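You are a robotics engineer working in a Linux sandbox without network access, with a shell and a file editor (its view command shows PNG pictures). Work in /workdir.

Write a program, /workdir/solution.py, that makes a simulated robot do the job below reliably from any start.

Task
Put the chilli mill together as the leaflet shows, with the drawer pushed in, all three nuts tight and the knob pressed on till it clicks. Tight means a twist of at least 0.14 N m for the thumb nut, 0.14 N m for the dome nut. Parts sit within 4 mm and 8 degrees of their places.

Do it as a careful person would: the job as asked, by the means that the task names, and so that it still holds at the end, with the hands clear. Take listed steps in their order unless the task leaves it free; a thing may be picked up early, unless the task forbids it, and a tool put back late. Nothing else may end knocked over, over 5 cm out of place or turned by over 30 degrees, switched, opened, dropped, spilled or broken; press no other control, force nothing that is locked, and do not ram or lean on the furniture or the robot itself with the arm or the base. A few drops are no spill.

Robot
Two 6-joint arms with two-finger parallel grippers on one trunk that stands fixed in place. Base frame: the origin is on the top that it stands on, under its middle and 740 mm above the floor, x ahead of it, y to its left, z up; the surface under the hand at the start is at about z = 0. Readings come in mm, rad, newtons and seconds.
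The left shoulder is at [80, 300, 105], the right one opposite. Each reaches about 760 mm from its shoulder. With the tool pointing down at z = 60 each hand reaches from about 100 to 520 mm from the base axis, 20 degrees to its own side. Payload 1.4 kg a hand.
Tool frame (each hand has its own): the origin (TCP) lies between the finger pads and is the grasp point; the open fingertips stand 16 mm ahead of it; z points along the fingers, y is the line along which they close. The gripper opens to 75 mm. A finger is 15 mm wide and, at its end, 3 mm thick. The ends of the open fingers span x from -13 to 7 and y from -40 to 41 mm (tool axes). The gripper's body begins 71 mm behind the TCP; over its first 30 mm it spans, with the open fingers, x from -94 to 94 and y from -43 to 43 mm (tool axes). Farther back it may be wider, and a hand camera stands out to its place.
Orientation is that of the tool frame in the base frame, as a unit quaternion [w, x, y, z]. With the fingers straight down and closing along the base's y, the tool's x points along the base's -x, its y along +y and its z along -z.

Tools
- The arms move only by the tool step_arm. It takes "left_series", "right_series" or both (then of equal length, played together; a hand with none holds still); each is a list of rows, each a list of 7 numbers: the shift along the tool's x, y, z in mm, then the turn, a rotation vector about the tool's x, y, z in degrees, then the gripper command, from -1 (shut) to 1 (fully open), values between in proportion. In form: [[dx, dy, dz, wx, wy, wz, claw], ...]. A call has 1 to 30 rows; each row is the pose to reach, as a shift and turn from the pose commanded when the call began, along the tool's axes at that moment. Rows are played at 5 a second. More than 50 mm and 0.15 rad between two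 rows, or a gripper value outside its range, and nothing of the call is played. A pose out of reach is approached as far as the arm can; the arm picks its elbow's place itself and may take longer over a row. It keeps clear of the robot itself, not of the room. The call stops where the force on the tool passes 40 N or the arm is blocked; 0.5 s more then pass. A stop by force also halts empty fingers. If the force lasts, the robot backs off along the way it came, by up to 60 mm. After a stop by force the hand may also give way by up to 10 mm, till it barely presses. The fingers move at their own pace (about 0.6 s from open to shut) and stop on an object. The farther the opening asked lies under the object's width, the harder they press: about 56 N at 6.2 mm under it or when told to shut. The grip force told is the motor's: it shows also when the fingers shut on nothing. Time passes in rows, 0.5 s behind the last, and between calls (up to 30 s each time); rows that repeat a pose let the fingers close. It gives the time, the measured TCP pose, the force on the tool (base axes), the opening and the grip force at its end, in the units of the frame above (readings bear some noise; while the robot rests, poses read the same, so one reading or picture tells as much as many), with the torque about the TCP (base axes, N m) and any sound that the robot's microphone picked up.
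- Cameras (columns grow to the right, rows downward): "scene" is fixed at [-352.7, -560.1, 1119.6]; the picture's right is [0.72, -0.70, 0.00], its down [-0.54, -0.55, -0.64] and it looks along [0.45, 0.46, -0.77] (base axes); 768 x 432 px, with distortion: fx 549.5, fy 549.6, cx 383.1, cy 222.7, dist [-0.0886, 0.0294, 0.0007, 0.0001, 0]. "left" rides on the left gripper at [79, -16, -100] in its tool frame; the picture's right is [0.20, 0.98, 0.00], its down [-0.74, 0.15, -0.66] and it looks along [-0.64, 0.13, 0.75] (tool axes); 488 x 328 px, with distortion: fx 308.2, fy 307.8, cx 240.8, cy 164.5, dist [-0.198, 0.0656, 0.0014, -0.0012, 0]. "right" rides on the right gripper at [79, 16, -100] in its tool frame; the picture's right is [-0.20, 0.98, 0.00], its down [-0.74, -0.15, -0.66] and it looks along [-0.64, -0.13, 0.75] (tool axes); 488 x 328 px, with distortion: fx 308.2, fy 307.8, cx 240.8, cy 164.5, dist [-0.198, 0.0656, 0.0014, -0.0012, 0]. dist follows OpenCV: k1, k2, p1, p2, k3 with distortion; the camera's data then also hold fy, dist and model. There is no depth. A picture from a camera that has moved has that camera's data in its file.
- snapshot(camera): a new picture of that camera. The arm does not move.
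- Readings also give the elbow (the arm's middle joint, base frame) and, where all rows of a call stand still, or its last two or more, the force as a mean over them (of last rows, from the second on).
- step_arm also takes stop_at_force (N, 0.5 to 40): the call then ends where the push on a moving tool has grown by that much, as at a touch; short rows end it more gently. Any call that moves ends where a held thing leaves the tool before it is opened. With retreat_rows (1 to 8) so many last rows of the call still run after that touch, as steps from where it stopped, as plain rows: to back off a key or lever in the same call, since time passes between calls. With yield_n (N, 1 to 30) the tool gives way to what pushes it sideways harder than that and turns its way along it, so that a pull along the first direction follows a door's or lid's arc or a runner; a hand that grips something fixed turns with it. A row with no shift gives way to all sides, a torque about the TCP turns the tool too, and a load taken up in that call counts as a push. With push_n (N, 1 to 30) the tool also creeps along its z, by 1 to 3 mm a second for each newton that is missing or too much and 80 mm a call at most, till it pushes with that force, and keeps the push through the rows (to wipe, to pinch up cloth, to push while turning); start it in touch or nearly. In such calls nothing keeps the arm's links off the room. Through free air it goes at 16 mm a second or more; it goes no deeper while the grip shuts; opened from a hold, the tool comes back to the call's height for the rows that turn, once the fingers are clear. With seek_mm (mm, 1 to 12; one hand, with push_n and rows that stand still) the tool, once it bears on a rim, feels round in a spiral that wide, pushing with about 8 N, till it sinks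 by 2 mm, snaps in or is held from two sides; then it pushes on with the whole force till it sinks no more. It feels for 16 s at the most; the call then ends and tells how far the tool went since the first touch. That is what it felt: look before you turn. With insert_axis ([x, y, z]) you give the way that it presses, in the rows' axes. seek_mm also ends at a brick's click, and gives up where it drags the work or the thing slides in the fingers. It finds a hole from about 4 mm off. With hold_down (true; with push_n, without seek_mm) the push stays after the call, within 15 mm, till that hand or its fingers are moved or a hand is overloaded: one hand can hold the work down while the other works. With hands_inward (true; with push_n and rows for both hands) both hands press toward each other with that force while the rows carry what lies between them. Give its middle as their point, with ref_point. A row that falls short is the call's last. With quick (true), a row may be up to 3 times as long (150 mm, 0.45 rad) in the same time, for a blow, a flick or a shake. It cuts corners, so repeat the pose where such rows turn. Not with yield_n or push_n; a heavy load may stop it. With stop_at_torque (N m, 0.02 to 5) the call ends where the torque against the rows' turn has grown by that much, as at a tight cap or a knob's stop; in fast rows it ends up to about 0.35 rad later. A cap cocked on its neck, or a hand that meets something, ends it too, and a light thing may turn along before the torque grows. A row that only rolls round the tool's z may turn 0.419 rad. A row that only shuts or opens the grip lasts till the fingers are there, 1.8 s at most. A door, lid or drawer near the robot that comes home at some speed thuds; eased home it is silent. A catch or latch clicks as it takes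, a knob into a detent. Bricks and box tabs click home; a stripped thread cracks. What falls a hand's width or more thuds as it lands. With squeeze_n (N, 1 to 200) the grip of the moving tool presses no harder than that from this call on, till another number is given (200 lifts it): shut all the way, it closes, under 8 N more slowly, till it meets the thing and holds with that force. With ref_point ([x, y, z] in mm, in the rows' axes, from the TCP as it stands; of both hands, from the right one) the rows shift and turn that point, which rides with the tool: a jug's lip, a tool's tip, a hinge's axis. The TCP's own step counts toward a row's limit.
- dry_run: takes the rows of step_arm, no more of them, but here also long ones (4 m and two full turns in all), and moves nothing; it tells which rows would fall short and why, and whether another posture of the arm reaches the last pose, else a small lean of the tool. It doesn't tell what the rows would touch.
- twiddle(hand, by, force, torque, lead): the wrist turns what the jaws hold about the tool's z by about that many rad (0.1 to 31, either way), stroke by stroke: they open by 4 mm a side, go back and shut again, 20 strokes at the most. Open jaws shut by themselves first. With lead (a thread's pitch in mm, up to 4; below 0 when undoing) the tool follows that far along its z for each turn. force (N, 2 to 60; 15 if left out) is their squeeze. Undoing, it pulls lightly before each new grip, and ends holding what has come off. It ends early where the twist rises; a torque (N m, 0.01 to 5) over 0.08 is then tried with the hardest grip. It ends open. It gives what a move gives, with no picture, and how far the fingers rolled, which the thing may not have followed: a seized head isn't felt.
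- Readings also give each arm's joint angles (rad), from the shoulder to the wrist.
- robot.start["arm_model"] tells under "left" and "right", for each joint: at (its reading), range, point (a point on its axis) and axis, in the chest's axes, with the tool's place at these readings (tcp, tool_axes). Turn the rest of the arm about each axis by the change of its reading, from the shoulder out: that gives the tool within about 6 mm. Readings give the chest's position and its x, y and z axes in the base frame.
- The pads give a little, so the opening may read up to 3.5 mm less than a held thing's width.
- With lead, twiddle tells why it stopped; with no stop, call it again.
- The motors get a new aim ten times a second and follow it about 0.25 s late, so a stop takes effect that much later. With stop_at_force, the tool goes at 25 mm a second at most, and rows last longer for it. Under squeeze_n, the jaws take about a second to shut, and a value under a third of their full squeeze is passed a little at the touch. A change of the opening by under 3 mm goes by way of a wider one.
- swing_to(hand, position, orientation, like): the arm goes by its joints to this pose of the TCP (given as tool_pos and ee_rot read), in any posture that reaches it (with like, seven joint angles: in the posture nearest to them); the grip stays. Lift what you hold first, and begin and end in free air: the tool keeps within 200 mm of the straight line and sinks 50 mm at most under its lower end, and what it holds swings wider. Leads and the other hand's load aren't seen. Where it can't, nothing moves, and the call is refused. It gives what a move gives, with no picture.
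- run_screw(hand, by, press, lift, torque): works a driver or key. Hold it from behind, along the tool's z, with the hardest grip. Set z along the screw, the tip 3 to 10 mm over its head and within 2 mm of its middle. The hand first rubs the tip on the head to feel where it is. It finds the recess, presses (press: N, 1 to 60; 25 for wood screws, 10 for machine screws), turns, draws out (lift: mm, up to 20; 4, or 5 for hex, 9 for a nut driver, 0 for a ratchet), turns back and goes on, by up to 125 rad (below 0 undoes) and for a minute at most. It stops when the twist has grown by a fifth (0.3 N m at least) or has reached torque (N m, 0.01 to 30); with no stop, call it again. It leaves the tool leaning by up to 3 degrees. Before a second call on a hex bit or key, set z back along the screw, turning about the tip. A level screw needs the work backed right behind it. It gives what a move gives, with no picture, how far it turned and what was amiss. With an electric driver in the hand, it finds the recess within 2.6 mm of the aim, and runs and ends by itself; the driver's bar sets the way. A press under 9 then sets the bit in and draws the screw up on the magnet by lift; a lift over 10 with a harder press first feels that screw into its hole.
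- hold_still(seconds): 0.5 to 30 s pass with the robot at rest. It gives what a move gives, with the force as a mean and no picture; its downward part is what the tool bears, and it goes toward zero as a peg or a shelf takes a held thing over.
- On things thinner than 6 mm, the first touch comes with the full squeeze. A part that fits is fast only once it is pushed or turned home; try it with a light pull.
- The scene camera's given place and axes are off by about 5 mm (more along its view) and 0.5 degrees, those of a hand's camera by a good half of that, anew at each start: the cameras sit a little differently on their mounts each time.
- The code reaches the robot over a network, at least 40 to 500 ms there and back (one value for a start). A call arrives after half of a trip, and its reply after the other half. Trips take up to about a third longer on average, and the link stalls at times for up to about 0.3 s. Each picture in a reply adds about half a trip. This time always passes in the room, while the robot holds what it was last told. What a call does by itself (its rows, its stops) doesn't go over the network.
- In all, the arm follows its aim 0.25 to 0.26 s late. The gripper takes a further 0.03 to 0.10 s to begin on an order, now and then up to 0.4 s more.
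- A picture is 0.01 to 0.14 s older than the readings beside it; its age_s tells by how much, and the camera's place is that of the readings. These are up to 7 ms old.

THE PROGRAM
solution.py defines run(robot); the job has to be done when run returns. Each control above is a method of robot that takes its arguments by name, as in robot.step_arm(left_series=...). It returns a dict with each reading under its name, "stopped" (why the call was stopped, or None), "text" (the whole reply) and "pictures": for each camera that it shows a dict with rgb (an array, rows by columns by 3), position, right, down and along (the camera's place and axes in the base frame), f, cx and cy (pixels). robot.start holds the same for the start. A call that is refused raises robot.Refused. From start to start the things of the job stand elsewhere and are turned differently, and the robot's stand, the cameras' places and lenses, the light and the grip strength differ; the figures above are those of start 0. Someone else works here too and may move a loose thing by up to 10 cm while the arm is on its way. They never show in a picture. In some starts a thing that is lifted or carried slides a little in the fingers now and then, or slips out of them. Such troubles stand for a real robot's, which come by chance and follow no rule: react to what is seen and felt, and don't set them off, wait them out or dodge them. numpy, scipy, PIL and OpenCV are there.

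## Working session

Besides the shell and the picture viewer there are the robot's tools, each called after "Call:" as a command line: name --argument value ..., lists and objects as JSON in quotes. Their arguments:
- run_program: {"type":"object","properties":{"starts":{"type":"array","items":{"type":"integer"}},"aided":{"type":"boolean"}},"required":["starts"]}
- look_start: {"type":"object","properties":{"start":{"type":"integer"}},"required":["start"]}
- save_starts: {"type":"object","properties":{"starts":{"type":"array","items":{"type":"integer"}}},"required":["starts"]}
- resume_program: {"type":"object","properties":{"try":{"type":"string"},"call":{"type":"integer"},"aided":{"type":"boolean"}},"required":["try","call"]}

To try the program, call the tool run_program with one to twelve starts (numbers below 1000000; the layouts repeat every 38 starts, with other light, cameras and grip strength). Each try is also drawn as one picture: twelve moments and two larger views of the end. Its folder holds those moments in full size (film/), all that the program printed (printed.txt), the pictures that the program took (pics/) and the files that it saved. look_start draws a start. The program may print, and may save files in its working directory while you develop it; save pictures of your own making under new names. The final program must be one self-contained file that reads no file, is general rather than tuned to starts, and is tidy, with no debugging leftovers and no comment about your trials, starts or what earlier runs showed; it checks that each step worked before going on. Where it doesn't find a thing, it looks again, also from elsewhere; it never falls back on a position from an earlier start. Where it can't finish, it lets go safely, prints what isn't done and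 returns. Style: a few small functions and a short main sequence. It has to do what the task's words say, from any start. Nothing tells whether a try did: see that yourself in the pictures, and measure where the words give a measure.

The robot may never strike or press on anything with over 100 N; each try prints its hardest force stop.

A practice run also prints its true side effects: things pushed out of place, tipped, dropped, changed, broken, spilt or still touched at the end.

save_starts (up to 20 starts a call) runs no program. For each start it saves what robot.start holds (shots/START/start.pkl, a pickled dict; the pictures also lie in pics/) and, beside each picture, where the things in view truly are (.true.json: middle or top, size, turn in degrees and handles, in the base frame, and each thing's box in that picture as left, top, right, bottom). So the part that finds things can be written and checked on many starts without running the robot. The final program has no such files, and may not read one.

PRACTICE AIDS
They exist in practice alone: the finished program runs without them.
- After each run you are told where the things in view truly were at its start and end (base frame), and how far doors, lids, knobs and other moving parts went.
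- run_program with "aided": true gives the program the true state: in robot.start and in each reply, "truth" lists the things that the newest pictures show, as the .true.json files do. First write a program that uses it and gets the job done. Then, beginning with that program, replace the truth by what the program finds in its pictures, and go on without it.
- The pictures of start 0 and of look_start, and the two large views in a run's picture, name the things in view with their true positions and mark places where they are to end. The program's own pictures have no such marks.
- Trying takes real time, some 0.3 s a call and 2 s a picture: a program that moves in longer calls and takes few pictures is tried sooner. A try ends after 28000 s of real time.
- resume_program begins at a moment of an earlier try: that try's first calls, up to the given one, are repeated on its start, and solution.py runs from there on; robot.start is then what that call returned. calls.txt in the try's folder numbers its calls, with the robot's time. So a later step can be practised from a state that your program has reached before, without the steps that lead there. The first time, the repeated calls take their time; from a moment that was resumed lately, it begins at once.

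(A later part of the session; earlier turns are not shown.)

```bash
cd /workdir/dev; cat src/50_plan.py src/60_find.py
```

```text
# ---------------------------------------------------------------- planning

BLOCKED = 1000              # the cost of a pose that collides or is out of reach
TOO_DEAR = 100
AZIMUTHS = np.arange(0, 360, 10)
TILTS = np.arange(-172.5, 181, 7.5)
SKEWS = [move(z=PAD - abs(angle) / 7, roll=angle) @ move(z=-PAD) for angle in (0, 12, -12, 24, -24, 36, -36)]


@cache
def grips(kind):
    """Tool poses in a part's frame by (azimuth, tilt, height), and what each costs by itself."""
    azimuth, tilt, height = np.meshgrid(AZIMUTHS, TILTS, kind.heights, indexing='ij')
    tools = move(z=height, yaw=azimuth) @ move(pitch=180 - tilt) @ move(z=-PAD)
    hand = hand_balls('left', kind.width + 6.5)
    gap = kind.shape.distance(apply(tools, hand[:, :3])) - hand[:, 3]
    clear = (gap > np.where(hand[:, 2] > -70, 2.5, 8)).all(-1) & (azimuth % kind.grip_step == 0)
    return tools, np.where(clear, ((tilt - 8) / 45) ** 2 + 0.05 * (height - kind.heights[0]), BLOCKED)


def without(things, *unwanted):
    return [thing for thing in things if thing not in unwanted]


def lifted(pose, rise=30):
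    """The way straight up from a pose."""
    return move(z=np.linspace(0, rise, 3)) @ pose


def shortfall(share):
    """The cost of having only this share of the room wanted."""
    return (np.maximum(1 - share, 0) ** 2).sum(-1) + BLOCKED * (share < 0).any(-1)


class Bench:
    """What is known of the things around the robot."""

    def __init__(self, robot):
        self.robot = robot
        self.arms = [Arm(robot, side) for side in ('left', 'right')]
        self.arms[0].twin, self.arms[1].twin = self.arms[::-1]
        self.case = self.board = None
        self.loose, self.fitted, self.clutter, self.lost, self.mistakes = [], [], [], [], []
        self.vain_searches = 0

    def near_arms(self):
        return [arm for arm in self.arms if abs(arm.base[1] - self.case.pose[1, 3]) < 760]

    def things(self):
        return [self.case, *self.fitted, *self.loose]

    def missing(self):
        kinds = [part.kind for part in self.loose + self.fitted]
        return [kind for kind in dict.fromkeys(PARTS) if kinds.count(kind) < PARTS.count(kind)]

    def off_board(self, points):
        """How far points lie outside the board's outline; below zero inside it."""
        x, y, _ = np.moveaxis(abs((points - self.board.pose[:3, 3]) @ self.board.pose[:3, :3]), -1, 0)
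        return corner_distance(x - 160, y - 380)

    def level(self, points):
        """The height of the table, the board, the case or its empty pocket under points."""
        on_case = self.case.distance(points * (1, 1, 0) + (0, 0, 60)) < 0
        pocket = (abs(points - self.case.pose[:3, 3])[..., :2].max(-1) < 18) & (len(self.fitted) < 2)
        return BOARD_TOP * (self.off_board(points) < 0) + CASE_TOP * on_case - 7.5 * pocket

    def way_out(self, part):
        """Poses straight up from a part till it is free; over the case that is above all of the mill."""
        foot = part.pose[:3, 3]
        rise = self.case.pose[2, 3] + (200 if self.fitted[1:] else 110) - foot[2] if self.level(foot) > CASE_TOP else 0
        return lifted(part.pose, max(rise, 30))

    def resting(self, shape, pose):
        """A pose moved up or down till the shape stands on what lies under it."""
        points = apply(pose, shape.points[::3])
        return move(z=(self.level(points) - points[:, 2]).max()) @ pose

    def forget(self, part):
        """A part is not where it was thought to be."""
        self.loose.remove(part)
        self.lost.append(part)
        self.mistakes.append(part)

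    def fixtures(self):
        trunk = move(*np.mean([arm.error[9:11] for arm in self.arms], 0))
        return [Thing(MAST_FOOT, trunk), Thing(MAST, trunk @ move(z=80, pitch=-20)),
                *(Thing(ARM_FOOT, trunk @ move(*arm.base)) for arm in self.arms)]

    def obstacles(self):
        return [*self.things(), *self.clutter, *self.fixtures(), Thing(LEAFLET_ROOM, self.board.pose @ move(178, pitch=18))]

    def crowding(self, points, radii, room, obstacles):
        """The cost of balls coming near the table, the board and the obstacles."""
        share = (np.minimum(points[..., 2], self.board.distance(points)) - radii) / np.maximum(room - 2.5, 1.5)
        radii, room = np.broadcast_to(radii, share.shape), np.broadcast_to(room, share.shape)
        for thing in obstacles:
            near = ((points - thing.middle) ** 2).sum(-1) < (thing.shape.radius + radii + room) ** 2
            if near.any():
                share[near] = np.minimum(share[near], (thing.distance(points[near]) - radii[near]) / room[near])
        return shortfall(share)

    def posture_cost(self, arm, joints, opening, obstacles):
        """What postures cost for being near joint limits, a straight elbow, the robot itself or obstacles."""
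        cost = 4 * shortfall((arm.slack(joints) - 0.03) / 0.15) + 25 * np.maximum(0.9 - joints[:, 2], 0) ** 2
        free = cost < BLOCKED
        if free.any():
            gaps = arm.self_gap(joints[free], arm.twin.read if arm.twin.load else arm.twin.parked)
            cost[free] += 9 * shortfall((gaps[:, None] + 4) / 26) + self.crowding(*arm.balls(joints[free], opening), obstacles) / 2
        return cost

    def stance_costs(self, kind, way, obstacles, so_far=0, skew=move(), dip=0.2):
        """By (arm, azimuth, tilt, height), so_far plus the cost of gripping a part at way[0] and holding it along the way."""
        tools, own = grips(kind)
        tools = tools @ skew
        costs = np.where((own < BLOCKED) & (tools[..., :3, 2] @ way[0][2, :3] < -dip), np.zeros((2, 1, 1, 1)) + so_far, BLOCKED)
        wide = min(kind.width + 12, OPEN)
        stances = [(way[0], 0, wide), (move(z=12) @ way[0], 38, wide)] + [(pose, 0, kind.width) for pose in way[1:]]
        for arm, cost in zip(self.arms, costs):
            for pose, back, opening in stances:
                free = cost < TOO_DEAR
                if free.any():
                    joints = arm.joints_for(pose @ tools[free] @ move(z=-back))
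                    cost[free] += self.posture_cost(arm, joints, opening, obstacles + (arm.twin.body() if arm.twin.load else [])) / 2
            free = cost < TOO_DEAR
            middle, eyes = apply(way[0], kind.shape.middle), (way[0] @ tools[free] @ arm.mount)[:, None, :3, 3]
            sight = middle + np.linspace(0.2, 0.8, 7)[:, None] * (eyes - middle)
            cost[free] += np.minimum(self.crowding(sight, 4, 10, obstacles), 4)
        return np.where(costs < TOO_DEAR, costs, BLOCKED)

    def path_cost(self, arm, path):
        """What joint rows cost for coming near anything with the arm or its load."""
        points, radii, room = arm.balls(path, arm.opening)
        if arm.load:
            carried = arm.load.shape.points[::len(arm.load.shape.points) // 60]
            points = np.concatenate([points, apply(arm.tool_at(path) @ arm.grip, carried)], 1)
            radii, room = np.r_[radii, [0] * len(carried)], np.r_[room, [4] * len(carried)]
        costs = self.crowding(points, radii, room + 16, without(self.obstacles() + arm.twin.body(), arm.load))
        costs[:min(np.argmin(costs >= BLOCKED), 4)] /= 20      # the way out of a tight place
        return 3 * costs.sum() + (np.clip(18 - arm.self_gap(path, arm.twin.read), 0, 50) ** 2).sum() / 15

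    def route(self, arm, goal):
        """Joint rows from here to the goal, raised and swung in or out as far as what lies between asks."""
        ends = arm.tool_at(np.array([arm.read, goal]))
        x, y, _ = unit((arm.base - ends[:, :3, 3]) * (1, 1, 0)).T[:, None] * np.array([[0], [70], [-60], [-120]])
        heights = np.array([70, 120, 170, 220, 270, 330, 400])[:, None, None]
        options = [[arm.read, goal]]
        for (rise, fall), *swung in arm.nearest(move(x, y, np.maximum(heights - ends[:, 2, 3], 0)) @ ends):
            options += [[arm.read, rise, *vias, fall, goal] for vias in ([], *swung[:2])]
            options += [[arm.read, *vias, goal] for vias in swung[1:]]
        best, least = None, np.inf
        for path in sorted((arm.through(np.array(vias)) for vias in options), key=len):
            if 0.3 * len(path) < least and (cost := 0.3 * len(path) + self.path_cost(arm, path)) < least:
                best, least = path, cost
        if least >= 3 * BLOCKED:
            raise Trouble('there is no free way for the %s arm' % arm.side)
        return best[(len(best) - 1) % 2::2]


@dataclass
class Carry:
    """One way to take a part from where it lies to a goal."""
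    cost: float
    arm: Arm
    tool: np.ndarray        # the grip, in the part's frame
    goal: np.ndarray
    final: bool = True      # or the goal is a stopover
    skew: np.ndarray = field(default_factory=move)      # the hand closes leaning sideways, and that tips the part

    def pick(self, part):
        return part.pose @ self.tool @ self.skew


def cheapest(costs):
    return np.unravel_index(costs.argmin(), costs.shape)


def free_places(bench, part, obstacles, count=6):
    """Places on the board with room for a part, near it and the mill but apart from each other."""
    x, y = np.meshgrid(np.arange(-110, 111, 20), np.arange(-340, 341, 20))
    places = apply(bench.board.pose, np.c_[x.ravel(), y.ravel(), np.full(x.size, 25)])
    room = np.min([15 - bench.off_board(places), *(thing.distance(places) for thing in obstacles)], 0) - part.kind.width / 2
    worth = np.minimum(room, 65) - 0.08 * sum(norm(places - thing.middle, axis=1) for thing in (part, bench.case))
    found = []
    while len(found) < count and (room > 20).any():
        found.append(places[np.argmax(np.where(room > 20, worth, -np.inf))])
        room[norm(places - found[-1], axis=1) < 100] = 0
    return found


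def stopovers(bench, part, leans):
    """Poses in which a part may be let go on the board, each with the pose that it then rests in."""
    obstacles = [Thing(DRAWER_LANE, bench.case.pose), *without(bench.obstacles(), part)]
    hinges = [unit(np.cross(part.pose[2, :3], (0, 0, 1)))] if lean(part.pose) < 160 else np.r_[np.eye(3)[:2], -np.eye(3)[:2]]
    for place, angle, hinge, yaw in product(free_places(bench, part, obstacles), leans, hinges, range(0, 360, 30)):
        held, rest = (bench.resting(part.shape, move(*place, yaw=yaw) @ twist([0, 0, 0, *a * hinge]) @ move(*-part.shape.middle))
                      for a in (angle, angle * (angle > part.kind.tipping)))
        points = apply(held, part.shape.points[::8])
        if bench.off_board(points).max() < -4 and all(thing.distance(points).min() > 16 for thing in obstacles):
            yield held, rest


def pick_costs(bench, part, obstacles):
    """What each grip costs where a part lies, and the index of the skew that it needs."""
    (tools, own), costs = grips(part.kind), []
    for index, skew in enumerate(SKEWS):
        costs.append(bench.stance_costs(part.kind, bench.way_out(part), obstacles, own + 4 * ((index + 1) // 2), skew))
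        for carry, penalty, angle in part.failed:
            near = norm(untwist(inv(tools @ skew) @ carry.tool @ carry.skew)[..., 3:], axis=-1) < angle
            costs[-1][bench.arms.index(carry.arm)] += penalty * near
        if costs[0].min() < 6:
            break
    return np.min(costs, 0), np.argmin(costs, 0)


def plan(bench, part, way, aside=False):
    """The cheapest carry that brings a part to way[0] or, failing that, to where it can be gripped better."""
    kind, obstacles = part.kind, without(bench.obstacles(), part)
    tools, own = grips(kind)
    turns = np.arange(0, len(AZIMUTHS), len(AZIMUTHS) // kind.symmetry)
    there = bench.stance_costs(kind, way, obstacles)
    there = np.array([np.roll(there, -turn, 1) for turn in turns])
    here, skews = pick_costs(bench, part, obstacles)
    direct = here + there + BLOCKED * (aside | (skews > 0))
    turn, side, *grip = cheapest(direct)
    best = Carry(direct.min(), bench.arms[side], tools[tuple(grip)], way[0] @ move(yaw=AZIMUTHS[turns[turn]]))
    for leans, fee in (([0], 5), ([0.8 * kind.tipping, 90], 12)):
        if best.cost < fee + 1 or leans[0] and lean(part.pose) < 40:
            break
        for held, rest in stopovers(bench, part, leans):
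            first = bench.stance_costs(kind, lifted(held), obstacles, np.where(here + fee < best.cost, here, BLOCKED))
            if first.min() + fee < min(best.cost, TOO_DEAR):
                second = bench.stance_costs(kind, lifted(rest), obstacles, own + there.min(0)).min()
                cost = fee + first.min() + min(second, 60 + lean(rest) / 5)
                if cost < best.cost:
                    side, *grip = cheapest(first)
                    best = Carry(cost, bench.arms[side], tools[tuple(grip)], held, False, SKEWS[skews[(side, *grip)]])
    return best


# ---------------------------------------------------------------- finding

def balance(bench, arm, view):
    """Take the view's white from the board, or else from the camera's last picture of it."""
    x, y = np.meshgrid(np.arange(-150, 151, 20), np.arange(-370, 371, 20))
    points = apply(bench.board.pose, np.c_[x.ravel(), y.ravel(), np.full(x.size, BOARD_TOP)])
    points = points[view.unhidden(points, [bench.case, *view.cover, *view.near])]
    if len(points) > 30:
        arm.white = np.median(view.sample(view.smooth, view.pixels(points)[None])[0], 0)
    view.white = arm.white


def look(bench, arm):
    """A picture from the hand, its camera placed by the mill and, away from that, by the board."""
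    view = arm.snapshot()
    if not arm.load and arm.opening > 25:
        arm.sight_fingers(view)
    view.near = bench.fixtures() + arm.twin.body() + arm.body()[:1]
    fixed = [bench.case, *(part for part in bench.fitted if part.kind not in (CRANK, KNOB))]
    if norm((arm.tool - bench.case.pose)[:2, 3]) > 130:
        fixed.append(bench.board)
    arm.sight(view, fixed, without(bench.things(), *fixed))
    balance(bench, arm, view)
    return view


def go(bench, arm, joints):
    make_room(bench, arm)
    if arm.follow(bench.route(arm, joints))['stopped'] or norm((arm.tool - arm.tool_at(joints))[:3, 3]) > 35:
        raise Trouble('the %s arm was stopped on its way' % arm.side)


def travel(bench, arm, tool):
    go(bench, arm, arm.nearest(tool))


def guesses_for(bench, part):
    """Poses that a resting part may have, with the play of their tilt: as believed, or leaning on the board's edge."""
    pose, foot = part.pose, part.pose[:3, 3]
    level = min((0, BOARD_TOP), key=lambda z: abs(z - foot[2]))
    upright = move(*foot[:2], (level + foot[2]) / 2, yaw=heading(pose))
    guesses = [(upright, 0.7) if lean(pose) < 3 and abs(level - foot[2]) < 5 else (pose, 3)]
    if lean(pose) < 40 and foot[2] < 16 and -6 < bench.off_board(foot) < 0.6 * part.kind.width:
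        hinge = np.cross((0, 0, 1), unit(bench.off_board(foot + np.eye(3)) - bench.off_board(foot)))
        for angle in (0, 17, 30):
            leaning = twist([*part.middle, *angle * hinge]) @ move(yaw=heading(pose)) @ move(*-part.shape.middle)
            guesses.append((bench.resting(part.shape, leaning), 3.5))
    return guesses


def track(bench, view, part, sigma):
    """Correct a resting part's pose from a picture; tell whether it was seen."""
    guesses, others, best = guesses_for(bench, part), without(bench.things(), part), 0.3
    for play, handicap in ((sigma, 0), (3 * sigma, 0.08)):
        for index, (guess, tilt) in enumerate(guesses):
            prior = spread(play, play, max(2, play / 2), tilt, tilt, min(1.5 * play, 12))
            pose, fit = fit_thing(view, Thing(part.shape, guess, part.kind), prior, others, guesses=int(2 + play / 4))
            if fit.support - handicap - 0.02 * bool(index) > best:
                best, part.pose = fit.support - handicap, pose
        if best > 0.45:
            break
    return best > 0.3


def close_look(bench, point, used=()):
    """A picture of a point from near by, if possible from another side than the views used so far."""
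    azimuth, tilt = np.meshgrid(np.arange(0, 360, 20), (-15, 0, 15, 30))
    tools = move(*point, yaw=azimuth.ravel()) @ move(pitch=180 - tilt.ravel()) @ move(z=np.array([[-75], [-120]]))
    tools, obstacles, costs = tools.reshape(-1, 4, 4), bench.obstacles(), []
    for arm in bench.arms:
        joints, rays = arm.joints_for(tools), (tools @ arm.mount)[:, :3, 3] - point
        cost = bench.posture_cost(arm, joints, OPEN, obstacles) + 0.5 * abs(joints - arm.read).max(1) + norm(rays, axis=1) / 40
        solid = [thing for thing in obstacles if thing.distance(point) > 3]
        cost += np.minimum(bench.crowding(point + np.linspace(0.15, 0.8, 8)[:, None] * rays[:, None], 4, 10, solid), 10)
        cost += sum(6 * np.maximum(unit(rays) @ unit(view.pose[:3, 3] - point) - 0.5, 0) for view in used)
        costs.append(cost + 4 * abs(unit(rays)[:, 2] - 0.7) + BLOCKED * bool(arm.load))
    side, best = cheapest(np.array(costs))
    if costs[side][best] >= BLOCKED:
        raise Trouble('a place cannot be looked at')
    arm = bench.arms[side]
    arm.set_opening(OPEN)
    travel(bench, arm, tools[best])
    return look(bench, arm)


def make_room(bench, arm):
    """Take the other arm out of this one's way."""
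    other = arm.twin
    if other in bench.near_arms() and not other.load and abs(other.read - other.parked)[:4].max() > 0.2:
        other.follow(bench.route(other, other.parked), rest=0)
```

```bash
cd /workdir/dev; cat src/65_search.py src/70_handle.py
```

```text
# ---------------------------------------------------------------- searching

def find_mill(bench):
    """Place the case and its board by the scene camera, with the arms swung aside if they hide it."""
    def fit_at(pivot):
        for play in (45, 6):
            edges = view.edges([Thing(CASE, pivot), Thing(BOARD, pivot @ BOARD_UNDER_CASE)])
            fit = fit_edges(view, edges, pivot, spread(play, play, 0.1, 0.02, 0.02, 1.5), guesses=1 + play // 40)
            pivot = pivot @ twist(fit.twist)
        return pivot, fit

    for swivel in (0, 0.7, -0.5, 1.3):
        for arm in bench.arms:
            arm.follow(arm.line(move(z=max(200 - arm.tool[2, 3], 0)) @ arm.tool, 150))
            arm.follow(np.r_[swivel * np.sign(arm.base[1]), arm.read[1:]])
        view = View(bench.robot.snapshot(camera='scene')['pictures']['scene'])
        view.near = bench.fixtures() + [thing for arm in bench.arms for thing in arm.body()]
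        pose, fit = max((fit_at(move(x, y, BOARD_TOP)) for x in (240, 380) for y in range(-600, 601, 100)),
                        key=lambda option: option[1].evidence)
        if fit.support > 0.5 and fit.length > 700:
            bench.case, bench.board = Thing(CASE, pose), Thing(BOARD, pose @ BOARD_UNDER_CASE)
            return
    raise Trouble('the mill is not found')


def outlooks(bench, arm, reaches):
    """Postures above all that may stand on the board, with the hand as steep as the wrist allows."""
    wrists = [(0, 0)] + [(s * yaw, s * roll) for s in (1, -1) for yaw in (0, -0.45) for roll in (0.7, 1.3, 1.85)]
    joints = np.array([straight + (swivel, 0, 0, 0, *wrist) for swivel in np.arange(-1.75, 1.8, 0.35) for wrist in wrists
                       for straight in arm.nearest(move(*arm.base) @ move(np.array(reaches), 0, 180, pitch=180))])
    return joints[bench.posture_cost(arm, joints, OPEN, bench.obstacles() + [Thing(UNSEEN, bench.board.pose)]) < 5]


def clearness(bench, arm, joints, spots):
    """How well, from 0 to 1, the hand's camera shows spots from each of these postures."""
    cameras = arm.tool_at(joints) @ arm.mount
    local = apply(inv(cameras), spots)
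    x, y, z = np.moveaxis(local, -1, 0)
    eyes, distance = cameras[:, None, :3, 3], norm(local, axis=-1)
    clear = (abs(x) < 0.8 * z) & (abs(y) < 0.5 * z) & (distance < 560)
    cover = np.concatenate([apply(inv(arm.mount) @ t.pose, t.shape.faces) for t in hand_cover(np.eye(4), OPEN)])
    clear[clear] = ~hidden(local[clear], cover)
    for share in (0.06, 0.12, 0.2, 0.3):
        clear[clear] = bench.case.distance((spots + share * (eyes - spots))[clear]) > 0
    steepness = (eyes - spots)[..., 2] / distance
    return clear * np.interp(distance, (380, 560), (1, 0)) * np.interp(steepness, (0.35, 0.6), (0, 1))


def sweep(bench, reaches):
    """Pictures from one outlook after another, each chosen to show the most of what is still unseen."""
    spots = table_grid(bench, 25).reshape(-1, 3)
    on_case = spots[:, 2] > CASE_TOP
    want = 1 / (1 + np.maximum(bench.off_board(spots), 0) / 100)
    want += sum(8 * np.exp(-norm((spots - part.middle)[:, :2], axis=1) / 70) for part in bench.lost)
    want *= np.min([thing.distance(spots) for thing in bench.fixtures()], 0) > 0
    want /= want.sum()
    options = [(arm, outlooks(bench, arm, reaches)) for arm in bench.near_arms()]
    options = [(arm, *option) for arm, joints in options for option in zip(joints, clearness(bench, arm, joints, spots))]

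    def gain(arm, joints, shows):
        worth = shows @ want * (1 if arm.error.any() else 0.3) + 0.5 * shows[on_case].mean() * (not arm.error.any())
        return worth / (1 + 0.25 * abs(joints - arm.read).max())

    while options:
        gains = [gain(*option) for option in options]
        if max(gains) < 0.008:
            return
        arm, joints, shows = options.pop(np.argmax(gains))
        with suppress(Trouble):
            arm.set_opening(OPEN)
            go(bench, arm, joints)
            want *= 1 - 0.9 * shows
            yield look(bench, arm)


def table_grid(bench, pitch):
    """Points just over the surfaces on which parts may lie."""
    x, y = np.meshgrid(np.arange(-290, 182, pitch), np.arange(-480, 481, pitch))
    points = apply(bench.board.pose, np.stack([x, y, 0 * x], -1))
    points[..., 2] = bench.level(points) + 9
    return points


def oddness(bench, view, grid):
    """From 0 to 1, how full of unexplained edges a picture is at points of the grid; NaN where they are hidden."""
    contrast = np.sqrt(sum(view.gradients[:2]))
    edgy = np.clip(contrast - 0.7 - 2 * np.median(contrast), 0, 1)
    known = np.zeros(edgy.shape, np.uint8)
    for middle, extent in view.edges([bench.board, *bench.things(), *view.cover]):
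        cv2.polylines(known, [np.int32(view.pixels(middle + np.outer((-0.6, 0.6), extent)).round())], False, 1, 7)
    points = grid.reshape(-1, 3)
    seen = view.unhidden(points, bench.obstacles() + view.cover + view.near) & (norm(points - view.pose[:3, 3], axis=1) < 620)
    seen = cv2.erode(np.float32(seen.reshape(grid.shape[:2])), np.ones((3, 3)))
    odd = view.sample(cv2.GaussianBlur(edgy * (1 - known), (0, 0), 1.5), view.pixels(grid))
    share = cv2.GaussianBlur(seen, (0, 0), 2.2)
    return np.where(share > 0.6, cv2.GaussianBlur(odd * seen, (0, 0), 2.2), np.nan)


@cache
def rests(kind):
    """The tilts in which a part can lie, upright first; a small one may also lean on something."""
    tilt, turn = np.meshgrid(np.arange(0, 181, 3), np.arange(0, 360 / kind.symmetry, 15))
    poses, points = move(pitch=tilt) @ move(yaw=turn), kind.shape.points[::3]
    height = (poses[..., 2, :3] @ (points.mean(0) - points).T).max(-1)
    stable = (height <= minimum_filter(height, (5, 9), mode=('wrap', 'nearest'))) & (tilt > 0) & ((tilt < 180) | (turn == 0))
    return [move(), *poses[stable], *(move(pitch=angle) for angle in (30, 55, 125) if kind.shape.radius < 26)]


def likeness(view, kind, points):
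    """From 0 to 1, how well the pixels that show each of the points match a kind's colour."""
    play = (0.12, 0.18, 0.6) + abs(np.array(kind.tint)) * (0.3, 0.25, 0.1)
    return np.exp(-np.square((view.tints(points) - kind.tint) / play).sum(1))


def rough_fits(bench, view, spot, kind, tipped):
    """A quick fit near a spot for each way in which a part may lie."""
    shape, ray, play = kind.shape, view.pose[:3, 3] - spot, 0.45 * kind.shape.radius
    for tilt in rests(kind)[:None if tipped else 1]:
        for yaw in np.arange(0, 360 / (kind.symmetry if abs(tilt[2, 2]) > 0.999 else 1), 18 if shape.radius > 40 else 30):
            part = Thing(shape, bench.resting(shape, move(*spot, yaw=yaw) @ tilt @ move(*-shape.middle)), kind)
            part.pose = move(*ray[:2] * (part.middle - spot)[2] / ray[2]) @ part.pose
            pivot, edges = move(*part.middle), view.edges([part])
            stride = len(edges) // 70 + 1
            fit = fit_edges(view, edges[::stride] * [[1], [stride]], pivot, spread(play, play, 2, 4, 4, 7), guesses=1)
            part.pose = bench.resting(shape, pivot @ twist(fit.twist) @ inv(pivot) @ part.pose)
            yield part, fit


def match(bench, view, spot, kind, tipped):
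    """The part of a kind that best explains a spot by its edges and its colour, with its fit."""
    options = sorted(rough_fits(bench, view, spot, kind, tipped), key=lambda option: -option[1].evidence)[:3 + 2 * tipped]
    for index, (part, fit) in enumerate(options):
        if fit.support > 0.24:
            part.pose, fit = max((fit_thing(view, Thing(kind.shape, guess, kind), spread(4, 4, 3, 5, 5, 5), bench.things(), guesses=1)
                                  for guess, _ in guesses_for(bench, part)), key=lambda option: option[1].support)
        points = apply(part.pose, kind.shape.points[::3])
        seen = view.unhidden(points, bench.things() + view.cover + view.near)
        fit.support = min(fit.support, fit.weakest + 0.2)
        fit.support *= min(1, 0.5 + 1.7 * likeness(view, kind, points[seen]).mean()) if seen.any() else 0
        fit.support -= 0.03 * (lean(part.pose) > 20)
        fit.share = seen.mean()
        options[index] = part, fit
    return max(options, key=lambda option: option[1].evidence)


def identify(bench, view, spot, tipped):
    """The missing part that best explains a spot, and how sure that is."""
    x, y = np.meshgrid(*[np.arange(-18, 19, 3)] * 2)
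    patch = spot + np.c_[x.ravel(), y.ravel(), 0 * x.ravel()]
    options = [match(bench, view, spot, kind, tipped) for kind in bench.missing() if (likeness(view, kind, patch) > 0.4).mean() > 0.06]
    part, fit = max(options, key=lambda option: option[1].evidence, default=(None, None))
    if not part or any(other.distance(part.middle) < 4 and other.shape.radius >= part.shape.radius for other in bench.loose):
        return None, 0
    mistakes = sum(other.kind is part.kind and norm((other.middle - part.middle)[:2]) < 12 for other in bench.mistakes)
    return part, fit.support * min(1, 0.15 + 1.2 * fit.share) - 0.04 * mistakes


def recognise(bench, view, bare, close_to=None):
    """Add the missing parts that a picture shows, and mark in bare where it shows none. Give the odd spots that are left."""
    grid, tried = table_grid(bench, 4), []
    for part in bench.loose:
        if view.unhidden(apply(part.pose, part.shape.points[::5]), view.cover + [bench.case]).mean() > 0.7:
            track(bench, view, part, 4)
    while True:
        odd = oddness(bench, view, grid)
        bare |= odd < 0.02
        odd = np.nan_to_num(odd) * ~bare
        peaks = (odd > 0.1) & (odd >= maximum_filter(odd, 13))
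        for spot in [*grid[peaks][np.argsort(-odd[peaks])], *[close_to] * (close_to is not None)]:
            if all(norm(spot - other) > 20 for other in tried):
                tried.append(spot)
                close = close_to is not None and norm(spot - close_to) < 60
                part, sureness = identify(bench, view, spot, close)
                if sureness > (max(0.46 - 0.03 * bench.vain_searches, 0.38) if close else 0.55):
                    bench.loose = [other for other in bench.loose if part.distance(other.middle) > 2] + [part]
                    break
        else:
            return list(grid[peaks])


def search(bench, done):
    """Look for the missing parts till done: where they were lost, all over the table, then closely at what is doubtful."""
    def examine(point, looks):
        used = []
        with suppress(Trouble):
            while len(used) < looks and not done():
                used.append(close_look(bench, point, used))
                recognise(bench, used[-1], bare, point)

    for reaches in ((210, 290, 380), (250, 330, 420)):
        bare, doubts = np.zeros(table_grid(bench, 4).shape[:2], bool), []
        for part in bench.lost:
            examine(part.middle * (1, 1, 0) + (0, 0, bench.level(part.middle) + 9), 1)
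        for view in sweep(bench, reaches) if not done() else ():
            doubts += [(view, spot) for spot in recognise(bench, view, bare)]
            if done():
                break
        doubts = [(view, spot) for view, spot in doubts if not bare.ravel()[norm(table_grid(bench, 4) - spot, axis=2).argmin()]
                  and all(part.distance(spot) > 12 for part in bench.things())]
        seen = []
        for _, spot in sorted(doubts, key=lambda doubt: -identify(bench, *doubt, True)[1]) if not done() else ():
            if len(seen) < 8 and all(norm(spot - other) > 45 for other in seen) and all(part.distance(spot) > 12 for part in bench.loose):
                seen.append(spot)
                examine(spot, 2 if len(seen) < 4 else 1)
        bench.lost = [part for part in bench.lost if part.kind in bench.missing()]
        bench.vain_searches = 0 if done() else bench.vain_searches + 1
        if done():
            return [spot for _, spot in doubts]
    return []


def survey(bench):
    """Find the mill, its parts, and what else stands beside the board."""
    find_mill(bench)
    for spot in search(bench, lambda: not bench.missing()):
        if bench.off_board(spot) > 25 and all(part.distance(spot) > 50 for part in bench.loose):
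            bench.clutter.append(Thing(CLUTTER, move(*spot[:2])))


def locate(bench, kind):
    """The loose parts of a kind, looked for anew if none is known."""
    def known():
        return [part for part in bench.loose if part.kind is kind]

    if not known():
        search(bench, known)
    if not known():
        raise Trouble('the %s is not found' % kind.name)
    return known()
# ---------------------------------------------------------------- handling

def regard_load(bench, arm):
    """Check that the load is still held, and correct the grip from a new picture."""
    load = arm.load
    if abs(arm.opening + 1 - load.kind.width) > 5:
        raise Trouble('the %s is not in the fingers' % load.kind.name)
    view, others = look(bench, arm), without(bench.things(), load)
    pad = arm.tool @ move(z=PAD)
    down = unit(-pad[2, :3] * (1, 0, 1))
    slips = [(1.5, 0, move())] + [(5, 0.1 + slide / 600 + abs(swing) / 900, move(*slide * down, pitch=swing))
                                  for swing in (0, 20, -20, 45, -45) for slide in (0, 10, 20, 30)]
    best = 0.25
    for play, handicap, slip in slips:
        prior = spread(play, 0.4, play, 0.5, 1.5 * play, 0.5)
        prior[3:, 3:] += 9 * np.outer(load.pose[2, :3] @ pad[:3, :3], load.pose[2, :3] @ pad[:3, :3])
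        pose, fit = fit_thing(view, Thing(load.shape, pad @ slip @ inv(pad) @ load.pose, load.kind), prior, others, pad)
        if fit.support - handicap > best and fit.length > 60:
            best, arm.grip = fit.support - handicap, inv(arm.tool) @ pose
        if best > 0.42:
            break
    load.pose = arm.tool @ arm.grip


def check_grip(bench, carry):
    """Make sure that the load sits in the fingers about as planned."""
    arm = carry.arm
    regard_load(bench, arm)
    slip = untwist(move(z=-PAD) @ arm.grip @ carry.tool @ move(z=PAD))
    if norm(slip[:3]) > 7 or norm(slip[3:]) > 16:
        raise Trouble('the %s has slid in the fingers' % arm.load.kind.name)


def best_opening(bench, part, carry):
    """What the pick of a carry costs with the opening that suits it best, and that opening."""
    joints, obstacles = carry.arm.joints_for(carry.pick(part))[None], without(bench.obstacles(), part)
    return min((bench.posture_cost(carry.arm, joints, opening, obstacles)[0] - opening / 20, opening)
               for opening in np.minimum(part.kind.width + np.array([26, 20, 16, 12]), OPEN))


def approach(bench, part, carry):
    """Bring the open hand before a part; tell whether that lies as it was planned for."""
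    arm, expected = carry.arm, part.pose
    planned, opening = best_opening(bench, part, carry)
    arm.set_opening(opening)
    part.failed.append((carry, 6, 25))
    travel(bench, arm, move(z=12) @ carry.pick(part) @ move(z=-38))
    if not track(bench, look(bench, arm), part, 5):
        bench.forget(part)
        return False
    change, (cost, opening) = untwist(inv(expected) @ part.pose), best_opening(bench, part, carry)
    if norm(change[:3]) > 12 or norm(change[3:]) > 15:
        part.failed.clear()
    elif cost > planned + 5:
        part.failed.pop()
    else:
        arm.set_opening(opening)
        return True
    return False


def lift(bench, arm):
    arm.follow(arm.line(bench.way_out(arm.load)[-1] @ inv(arm.load.pose) @ arm.tool, 70))


def grasp(bench, part, carry):
    arm = carry.arm
    for _ in range(3):
        arm.settle(arm.line(carry.pick(part), 70), 1.5)
        track(bench, look(bench, arm), part, 2)
        off = untwist(inv(carry.pick(part)) @ arm.tool)
        if norm(off[:3]) < 2.2:
            break
    arm.set_opening(0, squeeze_n=200)
    arm.load, arm.grip = part, inv(carry.tool @ twist(off * (1, 0, 1, 0, 1, 0)))


def take(bench, part, carry):
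    grasp(bench, part, carry)
    lift(bench, carry.arm)
    check_grip(bench, carry)


def align(bench, arm, pose, within):
    """Bring the load to a pose in the air, by sight."""
    for _ in range(4):
        arm.settle(arm.line(pose @ inv(arm.grip), 60), 0.8 * within)
        regard_load(bench, arm)
        miss = norm((arm.load.pose - pose)[:3, 3] * (1, 1, 0.4))
        if miss < within + 0.4:
            return
    if miss > within + 2.5:
        raise Trouble('the %s cannot be lined up' % arm.load.kind.name)


def steer(arm, poses, **options):
    """Take the load through poses, whatever it touches."""
    return arm.follow(arm.nearest(poses @ inv(arm.grip), arm.grip[:3, 3]), **options)


def let_go(bench, arm):
    """Open the hand and draw it back along the line that leaves the most room."""
    arm.load = None
    arm.set_opening(arm.opening + 15)
    tool, obstacles = arm.tool, bench.obstacles() + arm.twin.body()
    back, up = -tool[:3, 2], np.array([0, 0, 1])
    level = unit((back - 0.3 * tool[:3, 0]) * (1, 1, 0))

    def cost(path):
        points, radii, room = arm.balls(path, arm.opening)
        on_the_way = np.minimum(bench.crowding(points, radii, room, obstacles), 30).mean()
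        return on_the_way + 0.1 * min(bench.crowding(points[-1], radii, room + 16, obstacles), 300) + len(path) / 10

    paths = [arm.line(move(*length * unit(way)) @ tool, 70) for length in (40, 70)
             for way in (back + 0.15 * up, back + up, up, back + level, level + 0.3 * up)]
    arm.follow(min(paths, key=cost), rest=1)


def set_down(bench, arm, pose):
    """Put the load on the board, and see how it comes to rest."""
    part = arm.load
    travel(bench, arm, move(z=25) @ pose @ inv(arm.grip))
    regard_load(bench, arm)
    align(bench, arm, move(z=6) @ pose, 2)
    steer(arm, move(z=np.array([4, 2, 0, -1, -1.5])) @ pose)
    let_go(bench, arm)
    part.failed.clear()
    if not track(bench, look(bench, arm), part, 4):
        bench.forget(part)


def put_by(bench, arm):
    """Set the load down wherever the grip that the hand has allows."""
    part = arm.load
    poses = np.array([held for held, _ in stopovers(bench, part, (0, 0.8 * part.kind.tipping, 90))])
    costs = bench.posture_cost(arm, arm.joints_for(poses @ inv(arm.grip)), OPEN, without(bench.obstacles(), part))
    set_down(bench, arm, poses[np.argmin(costs + lean(poses) / 3 + norm((poses - part.pose)[:, :3, 3], axis=1) / 100)])


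def choose(bench, parts, way, aside=False):
    """The part and the carry that cost the least, among those that the robot allows."""
    for _ in range(30):
        part, carry = min(((part, plan(bench, part, way, aside)) for part in parts), key=lambda option: option[1].cost)
        if carry.cost >= BLOCKED:
            break
        make_room(bench, carry.arm)
        ends = way @ inv(way[0]) @ carry.goal if carry.final else carry.goal[None]
        if all(map(carry.arm.allows, (carry.pick(part), *ends @ carry.tool))):
            return part, carry
        part.failed.append((carry, BLOCKED, 9))
    raise Trouble('no grip on the %s leads to its place' % parts[0].kind.name)


def fetch(bench, kind, way):
    """Pick up a part with a grip that suits its goal, gripping it anew on the way if need be."""
    for _ in range(7):
        part, carry = choose(bench, locate(bench, kind), way)
        if approach(bench, part, carry):
            take(bench, part, carry)
            if carry.final:
                return carry
            set_down(bench, carry.arm, carry.goal)
    raise Trouble('the %s cannot be picked up' % kind.name)


def recover(bench):
    """After a mishap, get both hands empty and clear."""
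    for arm in bench.arms:
        part = arm.load
        if part in bench.loose and abs(arm.opening + 1 - part.kind.width) < 5:
            with suppress(Trouble):
                lift(bench, arm)
                put_by(bench, arm)
        if arm.load in bench.loose:
            bench.forget(arm.load)
        if arm.load or bench.crowding(*arm.balls(arm.read, arm.opening), bench.things()) >= BLOCKED:
            let_go(bench, arm)
```

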